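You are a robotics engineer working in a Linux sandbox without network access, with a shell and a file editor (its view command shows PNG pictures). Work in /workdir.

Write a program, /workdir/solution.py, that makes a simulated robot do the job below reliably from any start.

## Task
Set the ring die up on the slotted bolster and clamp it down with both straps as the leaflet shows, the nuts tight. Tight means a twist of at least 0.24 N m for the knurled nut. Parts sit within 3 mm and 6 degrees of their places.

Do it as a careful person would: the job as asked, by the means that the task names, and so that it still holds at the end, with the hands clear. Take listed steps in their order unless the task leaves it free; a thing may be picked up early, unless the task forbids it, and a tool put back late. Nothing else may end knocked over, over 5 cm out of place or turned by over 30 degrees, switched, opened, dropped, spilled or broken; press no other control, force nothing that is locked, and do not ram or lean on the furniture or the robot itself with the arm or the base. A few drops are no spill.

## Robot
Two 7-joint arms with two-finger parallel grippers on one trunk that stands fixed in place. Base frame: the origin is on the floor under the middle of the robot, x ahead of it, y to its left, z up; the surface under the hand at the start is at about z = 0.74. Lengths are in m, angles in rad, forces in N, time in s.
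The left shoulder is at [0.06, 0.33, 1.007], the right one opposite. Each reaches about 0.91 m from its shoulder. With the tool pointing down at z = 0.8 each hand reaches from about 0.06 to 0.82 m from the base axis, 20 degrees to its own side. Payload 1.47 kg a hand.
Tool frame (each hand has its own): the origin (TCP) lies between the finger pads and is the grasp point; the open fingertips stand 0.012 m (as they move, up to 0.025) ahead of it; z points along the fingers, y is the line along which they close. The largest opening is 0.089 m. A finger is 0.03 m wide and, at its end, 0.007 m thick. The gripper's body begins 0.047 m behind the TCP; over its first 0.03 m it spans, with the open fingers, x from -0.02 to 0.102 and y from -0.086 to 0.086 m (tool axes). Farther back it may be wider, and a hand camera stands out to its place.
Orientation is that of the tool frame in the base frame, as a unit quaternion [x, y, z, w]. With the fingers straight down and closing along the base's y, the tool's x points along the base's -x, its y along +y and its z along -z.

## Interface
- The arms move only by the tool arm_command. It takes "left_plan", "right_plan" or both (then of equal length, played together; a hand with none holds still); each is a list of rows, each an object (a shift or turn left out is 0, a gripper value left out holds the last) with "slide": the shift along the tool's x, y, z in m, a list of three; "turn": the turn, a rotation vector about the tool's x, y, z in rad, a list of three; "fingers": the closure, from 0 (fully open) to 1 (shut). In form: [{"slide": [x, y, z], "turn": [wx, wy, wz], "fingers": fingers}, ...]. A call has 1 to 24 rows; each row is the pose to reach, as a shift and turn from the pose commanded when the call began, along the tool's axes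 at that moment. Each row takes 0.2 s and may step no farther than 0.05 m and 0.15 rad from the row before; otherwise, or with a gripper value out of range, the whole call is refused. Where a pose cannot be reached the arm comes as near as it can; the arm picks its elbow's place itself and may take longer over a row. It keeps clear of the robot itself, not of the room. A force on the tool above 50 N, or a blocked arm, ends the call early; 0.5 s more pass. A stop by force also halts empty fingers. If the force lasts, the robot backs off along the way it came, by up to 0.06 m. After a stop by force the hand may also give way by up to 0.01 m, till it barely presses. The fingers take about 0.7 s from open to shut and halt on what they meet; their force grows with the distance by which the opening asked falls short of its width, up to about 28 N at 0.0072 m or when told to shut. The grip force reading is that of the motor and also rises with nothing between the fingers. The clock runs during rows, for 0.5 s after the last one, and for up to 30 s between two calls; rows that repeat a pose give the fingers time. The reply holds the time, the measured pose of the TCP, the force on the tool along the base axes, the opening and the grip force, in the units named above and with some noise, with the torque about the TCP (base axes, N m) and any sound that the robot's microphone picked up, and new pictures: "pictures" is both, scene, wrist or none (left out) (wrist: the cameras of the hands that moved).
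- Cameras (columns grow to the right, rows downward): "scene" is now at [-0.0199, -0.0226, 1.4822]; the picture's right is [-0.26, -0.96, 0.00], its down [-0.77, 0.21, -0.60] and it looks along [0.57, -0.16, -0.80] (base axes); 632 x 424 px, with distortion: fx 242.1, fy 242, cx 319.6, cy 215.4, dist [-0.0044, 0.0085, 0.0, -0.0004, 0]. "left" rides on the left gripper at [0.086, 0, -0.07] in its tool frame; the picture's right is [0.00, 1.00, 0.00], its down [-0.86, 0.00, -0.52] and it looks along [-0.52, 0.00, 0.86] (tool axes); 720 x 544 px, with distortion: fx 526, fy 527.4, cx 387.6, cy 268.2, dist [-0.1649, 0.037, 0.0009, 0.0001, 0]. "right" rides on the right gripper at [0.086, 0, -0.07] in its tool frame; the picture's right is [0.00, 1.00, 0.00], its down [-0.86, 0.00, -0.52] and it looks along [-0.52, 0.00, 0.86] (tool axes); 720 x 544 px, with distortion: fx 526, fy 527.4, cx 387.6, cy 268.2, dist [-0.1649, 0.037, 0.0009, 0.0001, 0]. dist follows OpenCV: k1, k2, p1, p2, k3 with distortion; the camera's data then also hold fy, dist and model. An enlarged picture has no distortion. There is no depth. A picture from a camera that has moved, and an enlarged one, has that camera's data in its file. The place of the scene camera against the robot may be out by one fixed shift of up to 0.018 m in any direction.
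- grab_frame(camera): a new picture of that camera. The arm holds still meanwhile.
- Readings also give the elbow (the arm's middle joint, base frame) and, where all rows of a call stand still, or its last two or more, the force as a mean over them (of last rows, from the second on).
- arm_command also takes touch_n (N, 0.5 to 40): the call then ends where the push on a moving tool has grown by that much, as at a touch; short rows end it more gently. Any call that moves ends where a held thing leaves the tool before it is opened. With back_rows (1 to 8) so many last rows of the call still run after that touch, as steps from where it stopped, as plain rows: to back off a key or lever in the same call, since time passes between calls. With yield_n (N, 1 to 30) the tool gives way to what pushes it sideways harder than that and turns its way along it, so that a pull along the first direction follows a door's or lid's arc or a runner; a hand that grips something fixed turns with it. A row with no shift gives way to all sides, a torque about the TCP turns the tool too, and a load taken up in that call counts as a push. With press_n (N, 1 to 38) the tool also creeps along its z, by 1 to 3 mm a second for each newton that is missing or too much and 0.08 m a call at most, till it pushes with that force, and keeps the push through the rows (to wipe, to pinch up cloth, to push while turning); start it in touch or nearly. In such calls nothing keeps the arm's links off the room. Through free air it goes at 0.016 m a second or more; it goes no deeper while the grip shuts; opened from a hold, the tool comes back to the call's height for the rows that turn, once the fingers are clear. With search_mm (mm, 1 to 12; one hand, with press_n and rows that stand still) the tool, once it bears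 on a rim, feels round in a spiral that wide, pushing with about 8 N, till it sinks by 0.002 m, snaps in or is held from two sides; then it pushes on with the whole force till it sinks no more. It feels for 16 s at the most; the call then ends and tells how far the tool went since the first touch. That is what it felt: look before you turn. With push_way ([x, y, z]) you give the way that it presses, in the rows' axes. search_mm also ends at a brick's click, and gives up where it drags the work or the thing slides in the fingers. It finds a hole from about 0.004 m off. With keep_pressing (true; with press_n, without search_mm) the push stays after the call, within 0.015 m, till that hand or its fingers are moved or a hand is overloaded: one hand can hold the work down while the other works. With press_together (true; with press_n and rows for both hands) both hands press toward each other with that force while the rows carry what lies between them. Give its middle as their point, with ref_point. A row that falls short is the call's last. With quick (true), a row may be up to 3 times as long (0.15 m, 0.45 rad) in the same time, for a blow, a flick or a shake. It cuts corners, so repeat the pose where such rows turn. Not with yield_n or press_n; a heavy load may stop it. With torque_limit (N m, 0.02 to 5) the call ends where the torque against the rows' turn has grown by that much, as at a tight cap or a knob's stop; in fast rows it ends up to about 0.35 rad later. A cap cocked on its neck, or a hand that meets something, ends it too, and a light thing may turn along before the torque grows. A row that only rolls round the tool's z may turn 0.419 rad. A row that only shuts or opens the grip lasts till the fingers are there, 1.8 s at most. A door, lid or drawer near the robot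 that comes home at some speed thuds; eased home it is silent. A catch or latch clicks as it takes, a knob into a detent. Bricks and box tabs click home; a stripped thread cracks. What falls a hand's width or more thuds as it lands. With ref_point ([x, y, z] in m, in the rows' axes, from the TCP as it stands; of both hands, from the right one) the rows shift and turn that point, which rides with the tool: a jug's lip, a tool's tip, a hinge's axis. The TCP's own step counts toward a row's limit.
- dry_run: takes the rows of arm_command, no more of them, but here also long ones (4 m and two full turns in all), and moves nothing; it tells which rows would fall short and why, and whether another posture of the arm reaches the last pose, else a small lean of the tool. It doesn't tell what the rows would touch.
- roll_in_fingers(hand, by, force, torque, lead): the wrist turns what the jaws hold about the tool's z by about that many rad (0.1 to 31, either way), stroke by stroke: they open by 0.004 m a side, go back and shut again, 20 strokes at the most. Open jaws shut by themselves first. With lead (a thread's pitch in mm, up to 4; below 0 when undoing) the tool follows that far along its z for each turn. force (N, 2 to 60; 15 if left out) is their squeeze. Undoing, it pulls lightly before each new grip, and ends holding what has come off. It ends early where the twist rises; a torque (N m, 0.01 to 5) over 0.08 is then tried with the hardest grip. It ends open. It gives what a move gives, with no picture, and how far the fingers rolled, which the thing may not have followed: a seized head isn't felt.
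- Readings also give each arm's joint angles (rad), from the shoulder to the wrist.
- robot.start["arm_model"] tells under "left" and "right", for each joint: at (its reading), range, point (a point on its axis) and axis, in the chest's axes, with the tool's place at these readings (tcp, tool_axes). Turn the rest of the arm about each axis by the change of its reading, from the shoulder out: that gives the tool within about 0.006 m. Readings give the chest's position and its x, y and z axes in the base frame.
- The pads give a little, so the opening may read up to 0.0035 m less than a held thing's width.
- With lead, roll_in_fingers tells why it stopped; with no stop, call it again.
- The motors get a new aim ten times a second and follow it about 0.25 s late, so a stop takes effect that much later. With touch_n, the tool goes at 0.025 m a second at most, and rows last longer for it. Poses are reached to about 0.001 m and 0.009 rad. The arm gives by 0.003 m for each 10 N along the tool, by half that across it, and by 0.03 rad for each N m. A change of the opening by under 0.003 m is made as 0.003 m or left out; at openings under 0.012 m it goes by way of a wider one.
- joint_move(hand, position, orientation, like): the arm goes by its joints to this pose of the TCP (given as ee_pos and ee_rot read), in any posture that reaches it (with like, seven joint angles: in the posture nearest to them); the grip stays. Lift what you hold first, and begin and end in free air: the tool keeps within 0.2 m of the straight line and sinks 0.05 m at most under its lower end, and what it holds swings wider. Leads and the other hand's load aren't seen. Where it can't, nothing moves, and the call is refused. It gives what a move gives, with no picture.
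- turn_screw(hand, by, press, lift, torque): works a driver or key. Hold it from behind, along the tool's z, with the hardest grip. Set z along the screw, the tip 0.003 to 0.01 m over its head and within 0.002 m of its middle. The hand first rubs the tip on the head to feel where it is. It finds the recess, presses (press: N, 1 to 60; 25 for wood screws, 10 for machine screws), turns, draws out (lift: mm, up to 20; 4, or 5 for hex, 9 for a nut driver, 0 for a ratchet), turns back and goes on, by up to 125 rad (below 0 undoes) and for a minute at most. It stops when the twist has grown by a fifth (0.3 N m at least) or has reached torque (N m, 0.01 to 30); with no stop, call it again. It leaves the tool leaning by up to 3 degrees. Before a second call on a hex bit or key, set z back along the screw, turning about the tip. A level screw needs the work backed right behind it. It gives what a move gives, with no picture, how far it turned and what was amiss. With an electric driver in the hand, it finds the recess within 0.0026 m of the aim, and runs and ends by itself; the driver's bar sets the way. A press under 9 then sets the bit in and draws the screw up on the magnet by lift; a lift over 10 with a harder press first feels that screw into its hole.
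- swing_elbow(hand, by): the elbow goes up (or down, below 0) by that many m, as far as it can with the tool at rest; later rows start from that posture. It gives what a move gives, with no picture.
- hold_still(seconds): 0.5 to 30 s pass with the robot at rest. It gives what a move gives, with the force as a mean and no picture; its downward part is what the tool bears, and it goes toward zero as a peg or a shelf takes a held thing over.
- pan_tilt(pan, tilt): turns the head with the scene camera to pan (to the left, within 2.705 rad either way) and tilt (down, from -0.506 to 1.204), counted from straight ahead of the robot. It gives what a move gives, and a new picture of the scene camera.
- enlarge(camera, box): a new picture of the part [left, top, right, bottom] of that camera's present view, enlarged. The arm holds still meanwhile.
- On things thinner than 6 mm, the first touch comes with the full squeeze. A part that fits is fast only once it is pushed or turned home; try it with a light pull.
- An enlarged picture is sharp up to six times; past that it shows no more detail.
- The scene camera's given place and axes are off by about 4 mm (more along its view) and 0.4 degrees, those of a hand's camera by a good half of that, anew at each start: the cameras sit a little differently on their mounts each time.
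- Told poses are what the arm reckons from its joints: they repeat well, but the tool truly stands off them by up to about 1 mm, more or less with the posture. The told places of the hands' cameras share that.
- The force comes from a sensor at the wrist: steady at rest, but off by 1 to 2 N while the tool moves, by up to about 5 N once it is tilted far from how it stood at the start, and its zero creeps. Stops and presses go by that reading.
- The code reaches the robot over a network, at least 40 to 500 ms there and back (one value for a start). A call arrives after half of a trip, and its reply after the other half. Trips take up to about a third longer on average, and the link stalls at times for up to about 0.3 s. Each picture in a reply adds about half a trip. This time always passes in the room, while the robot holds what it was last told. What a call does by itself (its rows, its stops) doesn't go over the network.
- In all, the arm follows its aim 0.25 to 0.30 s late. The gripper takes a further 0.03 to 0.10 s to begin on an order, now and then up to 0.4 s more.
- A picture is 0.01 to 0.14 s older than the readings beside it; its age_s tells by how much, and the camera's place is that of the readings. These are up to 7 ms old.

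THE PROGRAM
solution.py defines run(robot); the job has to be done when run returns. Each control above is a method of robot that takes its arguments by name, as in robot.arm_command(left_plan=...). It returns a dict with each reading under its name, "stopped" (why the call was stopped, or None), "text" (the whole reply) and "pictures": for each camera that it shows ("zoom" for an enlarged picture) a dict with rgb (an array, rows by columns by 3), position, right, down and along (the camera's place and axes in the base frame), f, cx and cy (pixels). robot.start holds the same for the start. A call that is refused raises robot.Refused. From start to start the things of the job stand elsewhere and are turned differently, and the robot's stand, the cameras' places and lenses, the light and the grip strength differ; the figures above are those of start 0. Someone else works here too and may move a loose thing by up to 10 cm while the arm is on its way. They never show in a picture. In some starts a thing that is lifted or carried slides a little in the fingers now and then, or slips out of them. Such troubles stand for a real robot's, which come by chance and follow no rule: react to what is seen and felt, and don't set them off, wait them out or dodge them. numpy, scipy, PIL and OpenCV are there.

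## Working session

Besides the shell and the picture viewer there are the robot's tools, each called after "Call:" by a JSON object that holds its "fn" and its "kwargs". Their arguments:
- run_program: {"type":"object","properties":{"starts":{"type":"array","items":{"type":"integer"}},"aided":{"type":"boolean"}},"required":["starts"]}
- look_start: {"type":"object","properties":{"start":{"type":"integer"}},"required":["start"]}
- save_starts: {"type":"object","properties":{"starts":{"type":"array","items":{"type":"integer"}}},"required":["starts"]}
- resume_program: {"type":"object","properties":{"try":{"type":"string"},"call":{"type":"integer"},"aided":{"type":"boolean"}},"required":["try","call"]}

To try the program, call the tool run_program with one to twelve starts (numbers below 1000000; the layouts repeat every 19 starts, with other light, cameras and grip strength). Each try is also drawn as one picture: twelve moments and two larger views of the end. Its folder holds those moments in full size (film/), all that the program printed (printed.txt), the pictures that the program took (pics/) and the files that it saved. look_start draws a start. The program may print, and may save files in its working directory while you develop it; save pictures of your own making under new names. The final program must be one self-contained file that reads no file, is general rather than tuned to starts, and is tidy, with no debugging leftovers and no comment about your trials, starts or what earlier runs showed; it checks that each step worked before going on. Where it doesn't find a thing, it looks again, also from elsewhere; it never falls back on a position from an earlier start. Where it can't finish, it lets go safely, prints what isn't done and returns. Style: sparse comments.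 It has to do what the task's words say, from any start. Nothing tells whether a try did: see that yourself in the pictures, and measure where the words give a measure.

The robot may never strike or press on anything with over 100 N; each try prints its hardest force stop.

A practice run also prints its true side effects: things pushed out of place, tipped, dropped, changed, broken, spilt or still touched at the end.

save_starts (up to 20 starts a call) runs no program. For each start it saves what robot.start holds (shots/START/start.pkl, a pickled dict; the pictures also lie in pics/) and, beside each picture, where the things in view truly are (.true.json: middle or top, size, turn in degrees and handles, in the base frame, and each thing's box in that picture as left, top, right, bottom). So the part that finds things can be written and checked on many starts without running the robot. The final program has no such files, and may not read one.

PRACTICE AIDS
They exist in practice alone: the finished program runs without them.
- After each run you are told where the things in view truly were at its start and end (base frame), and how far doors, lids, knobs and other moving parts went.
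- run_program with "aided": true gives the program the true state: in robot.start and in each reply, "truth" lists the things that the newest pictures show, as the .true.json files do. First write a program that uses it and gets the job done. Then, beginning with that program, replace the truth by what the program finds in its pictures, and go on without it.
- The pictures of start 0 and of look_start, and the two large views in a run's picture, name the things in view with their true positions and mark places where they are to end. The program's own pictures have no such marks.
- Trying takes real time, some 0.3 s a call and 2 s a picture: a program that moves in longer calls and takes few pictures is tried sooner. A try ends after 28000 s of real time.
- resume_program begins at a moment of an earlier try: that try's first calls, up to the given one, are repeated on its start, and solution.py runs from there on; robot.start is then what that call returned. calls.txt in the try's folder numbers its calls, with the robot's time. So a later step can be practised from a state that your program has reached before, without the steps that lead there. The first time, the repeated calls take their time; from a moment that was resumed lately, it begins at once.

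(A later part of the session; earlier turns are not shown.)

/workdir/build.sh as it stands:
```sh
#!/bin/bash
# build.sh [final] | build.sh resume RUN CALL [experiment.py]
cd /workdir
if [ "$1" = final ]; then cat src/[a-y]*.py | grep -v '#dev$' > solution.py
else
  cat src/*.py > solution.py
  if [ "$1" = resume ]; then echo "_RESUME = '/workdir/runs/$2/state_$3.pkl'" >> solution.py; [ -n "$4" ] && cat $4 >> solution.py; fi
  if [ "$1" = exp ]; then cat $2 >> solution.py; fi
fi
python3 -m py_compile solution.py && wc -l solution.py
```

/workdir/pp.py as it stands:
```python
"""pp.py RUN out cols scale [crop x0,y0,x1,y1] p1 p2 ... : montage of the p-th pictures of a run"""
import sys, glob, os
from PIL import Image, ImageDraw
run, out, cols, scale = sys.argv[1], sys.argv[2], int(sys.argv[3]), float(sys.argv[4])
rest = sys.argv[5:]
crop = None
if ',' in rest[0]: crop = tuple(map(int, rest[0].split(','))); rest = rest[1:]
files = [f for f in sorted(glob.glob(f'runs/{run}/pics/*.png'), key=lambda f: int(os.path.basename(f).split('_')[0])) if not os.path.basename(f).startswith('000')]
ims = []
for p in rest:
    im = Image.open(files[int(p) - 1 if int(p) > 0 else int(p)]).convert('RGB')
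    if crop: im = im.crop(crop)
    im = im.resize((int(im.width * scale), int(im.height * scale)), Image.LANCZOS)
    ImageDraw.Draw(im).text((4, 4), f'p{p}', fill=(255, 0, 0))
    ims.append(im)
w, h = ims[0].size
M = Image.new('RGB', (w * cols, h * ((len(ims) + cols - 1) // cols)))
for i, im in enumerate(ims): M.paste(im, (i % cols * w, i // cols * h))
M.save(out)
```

View /workdir/dbg/end0.png

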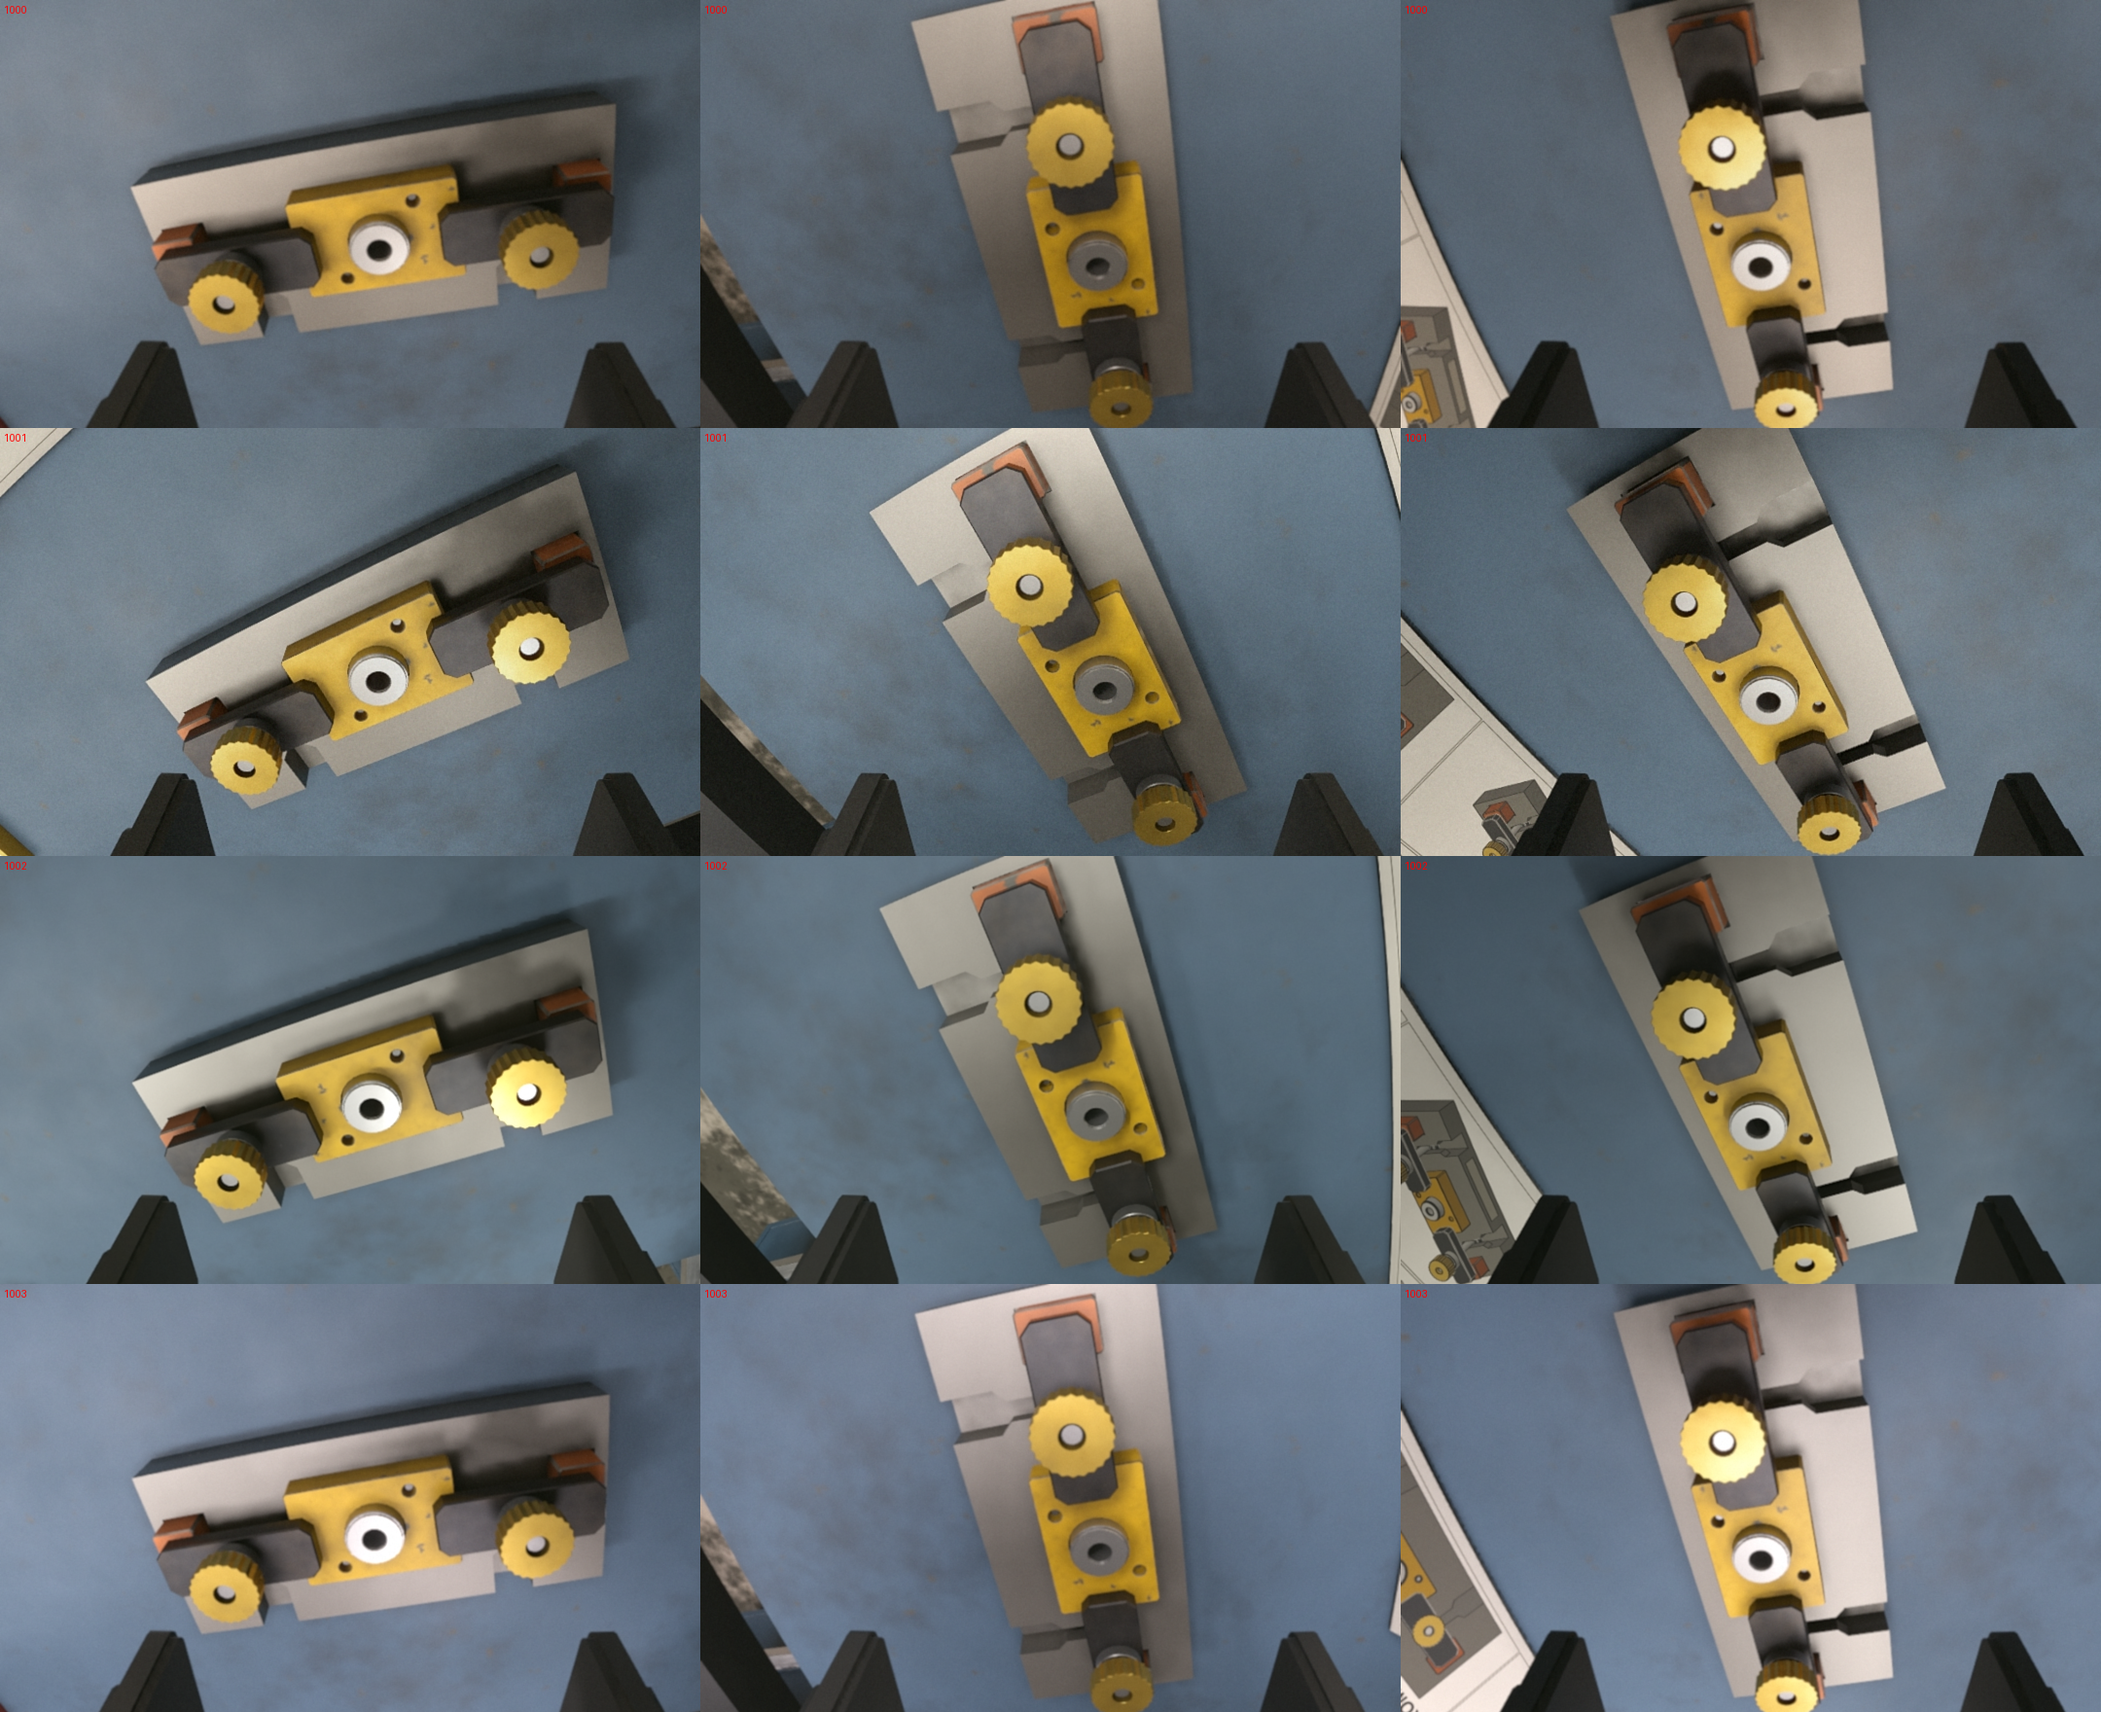

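View /workdir/dbg/end1.png

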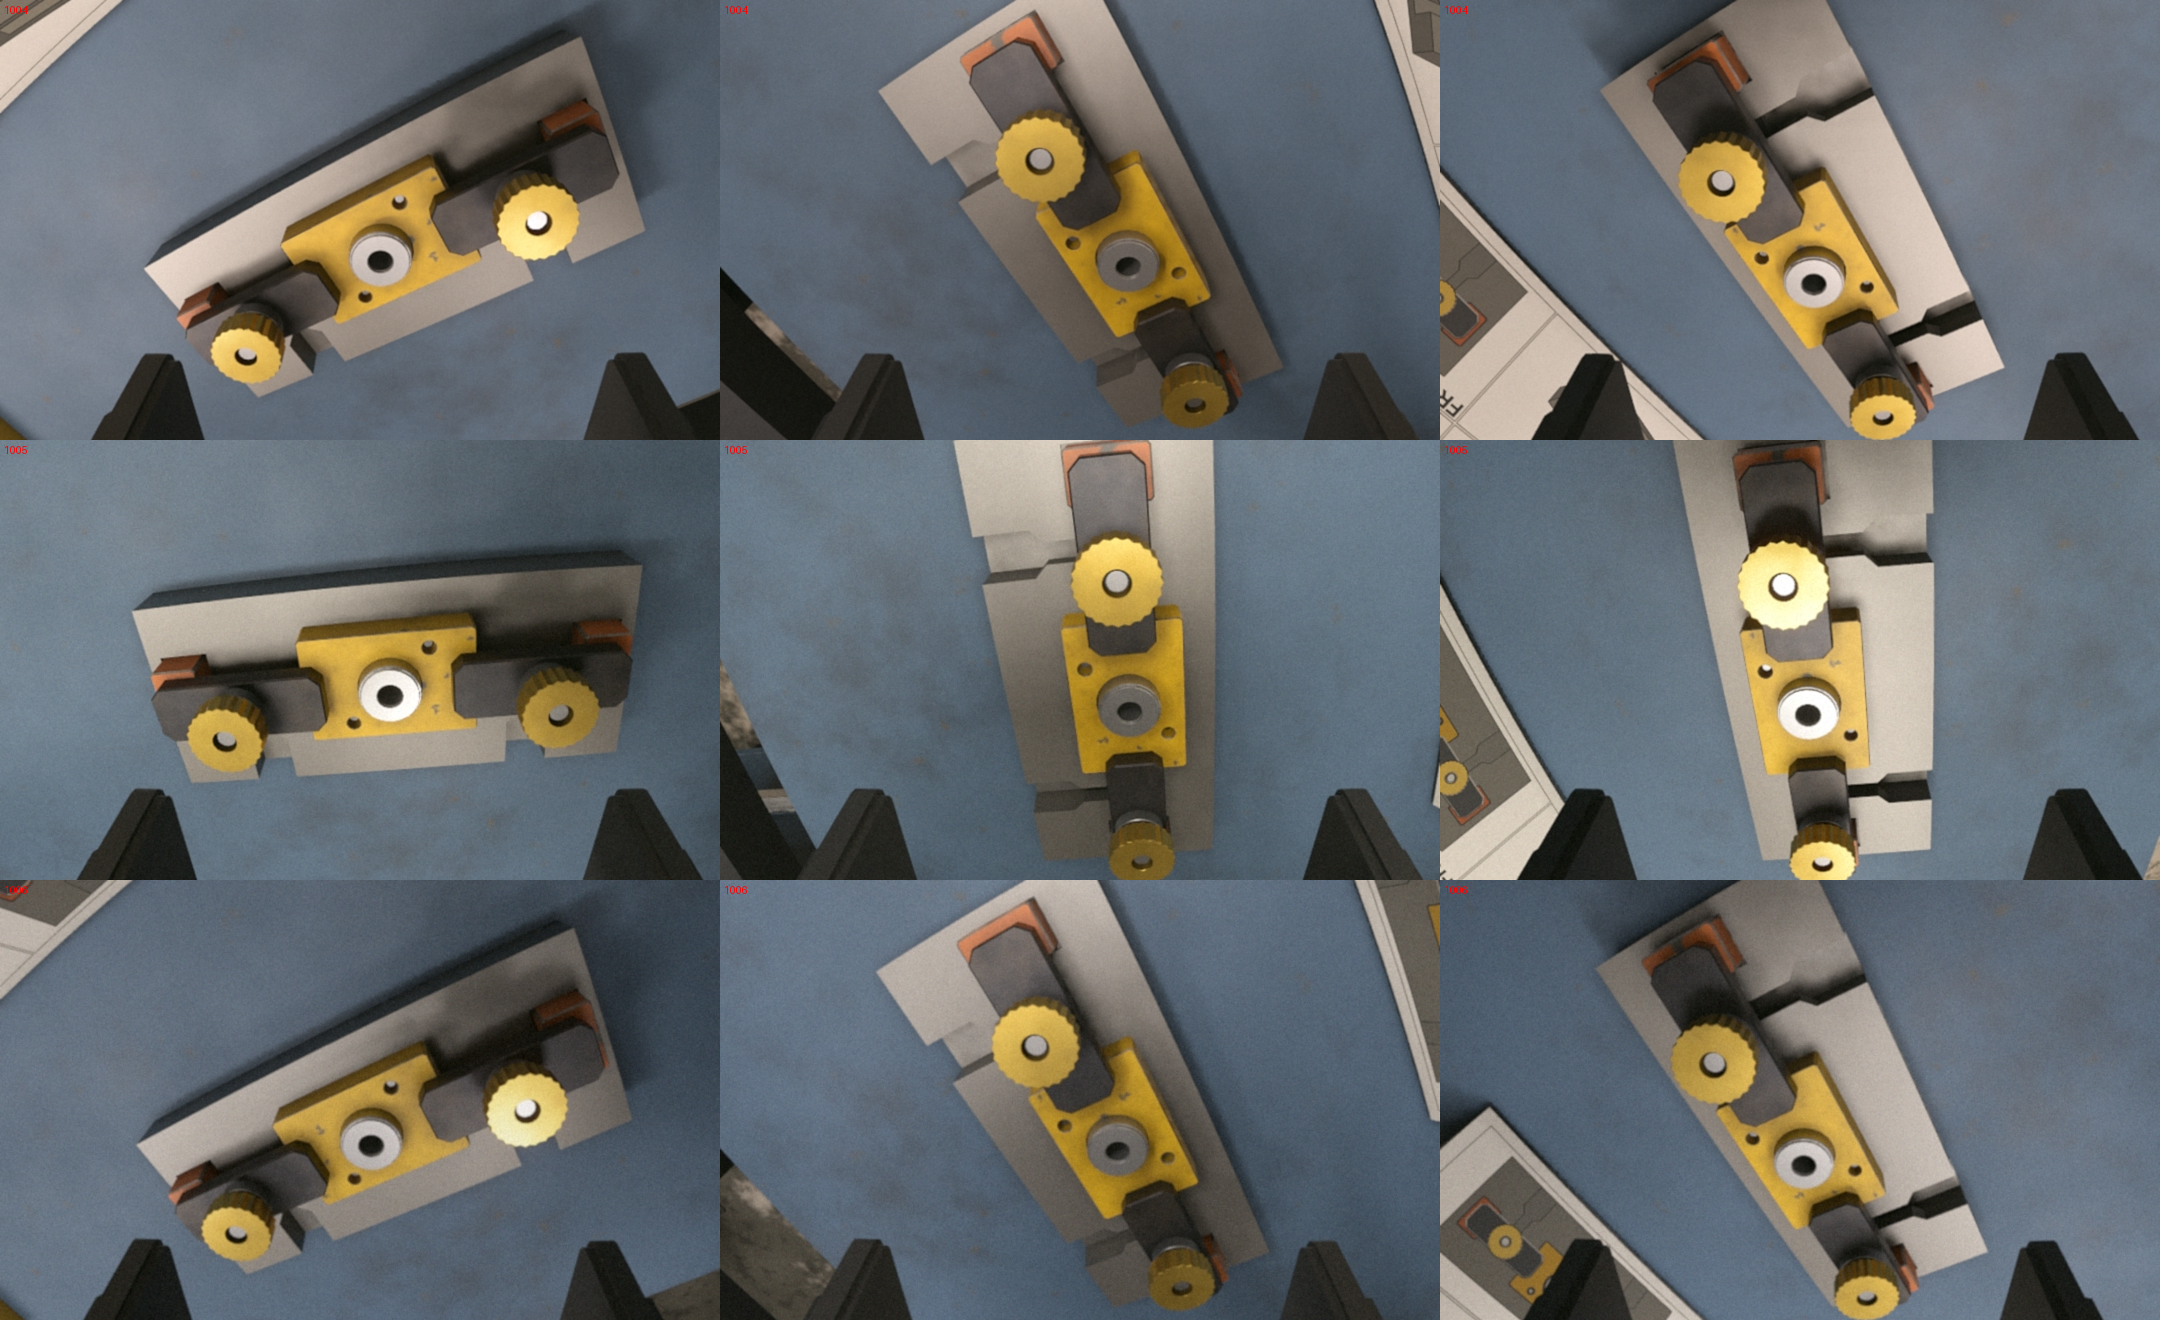

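View /workdir/dbg/end2.png

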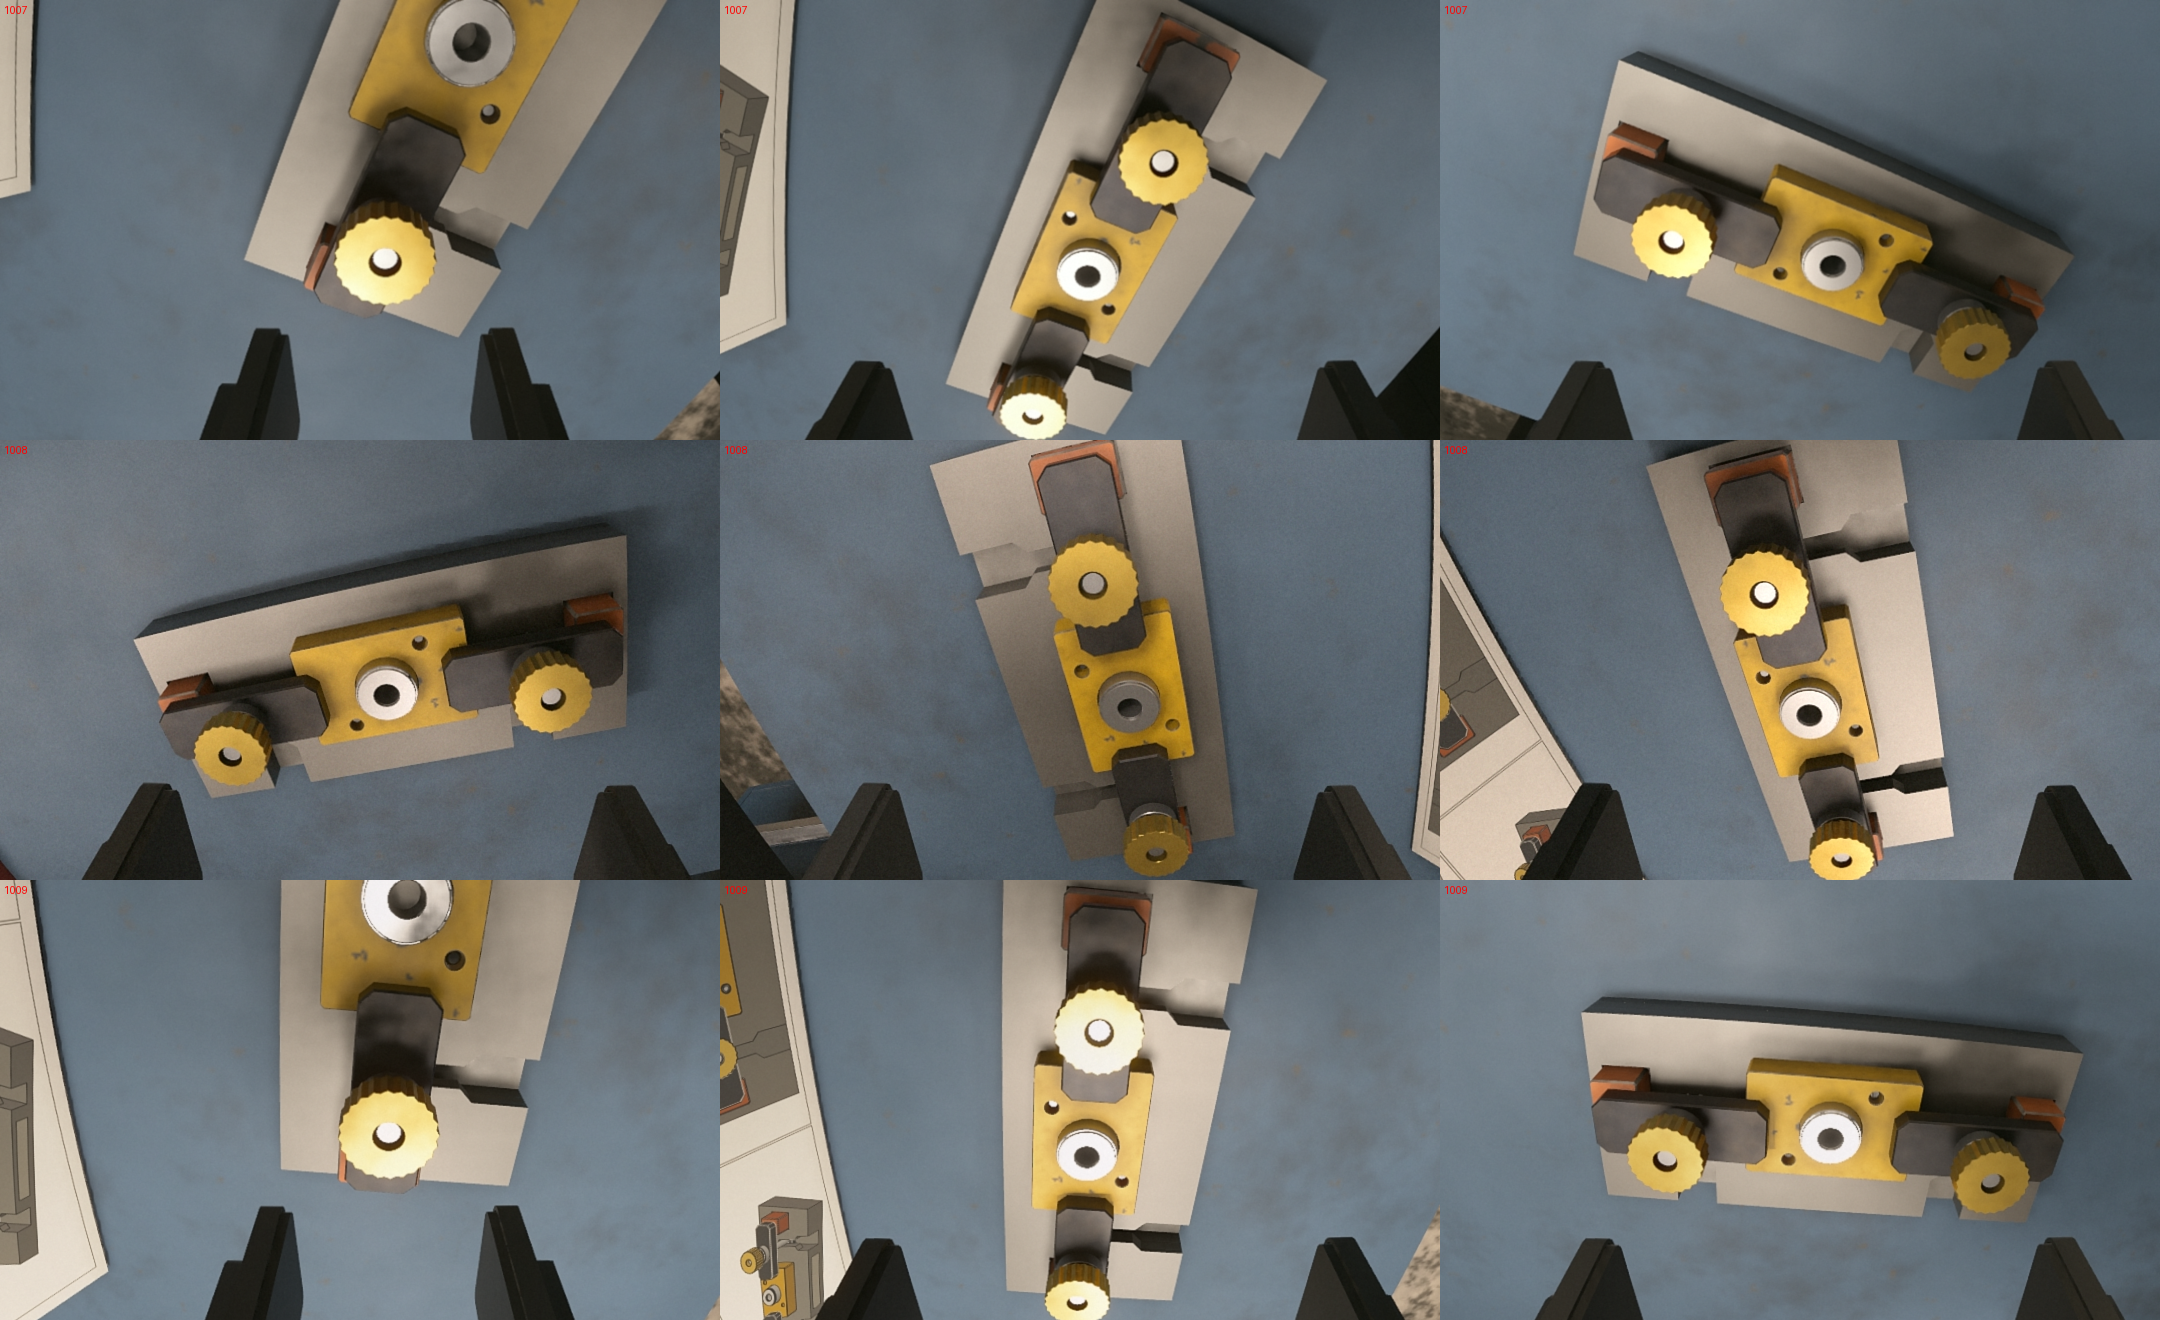

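```bash
cd /workdir; ls runs/038_start1002/pics | grep -c png; python3 pp.py 038_start1002 dbg/a.png 6 0.5 $(seq 20 55)
```

```text
98
```

View /workdir/dbg/a.png

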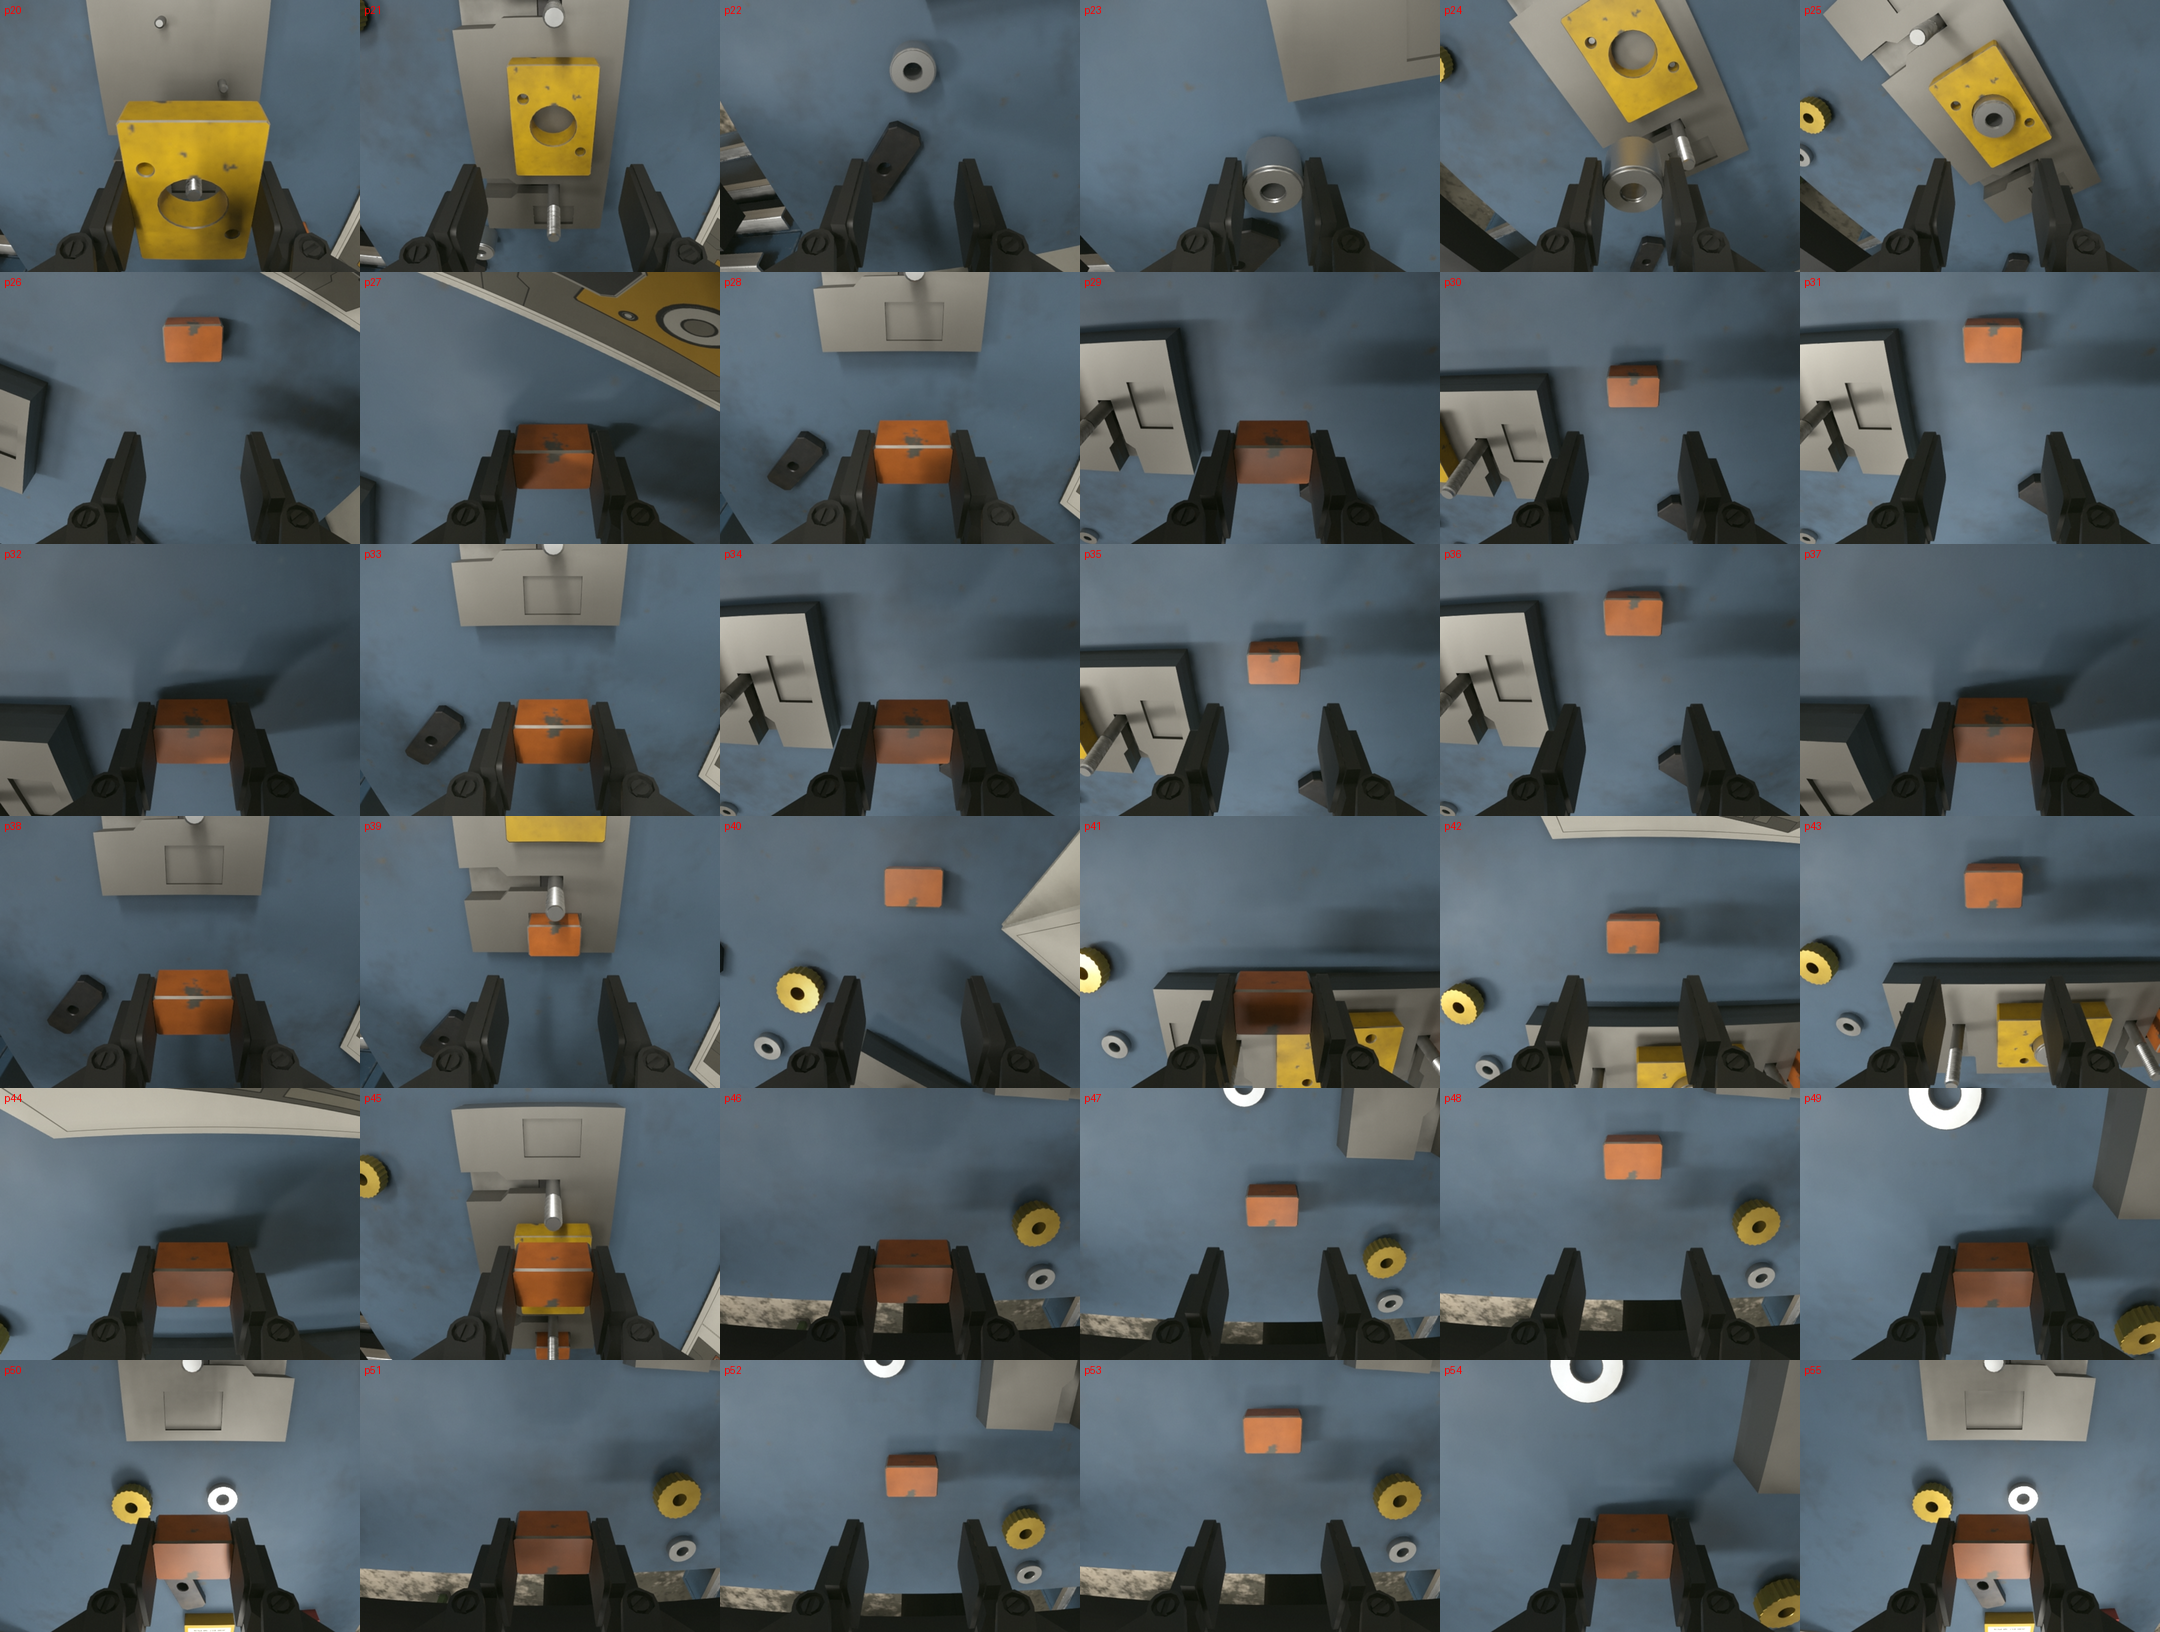

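```bash
cd /workdir; ./build.sh
```

```text
1815 solution.py
```

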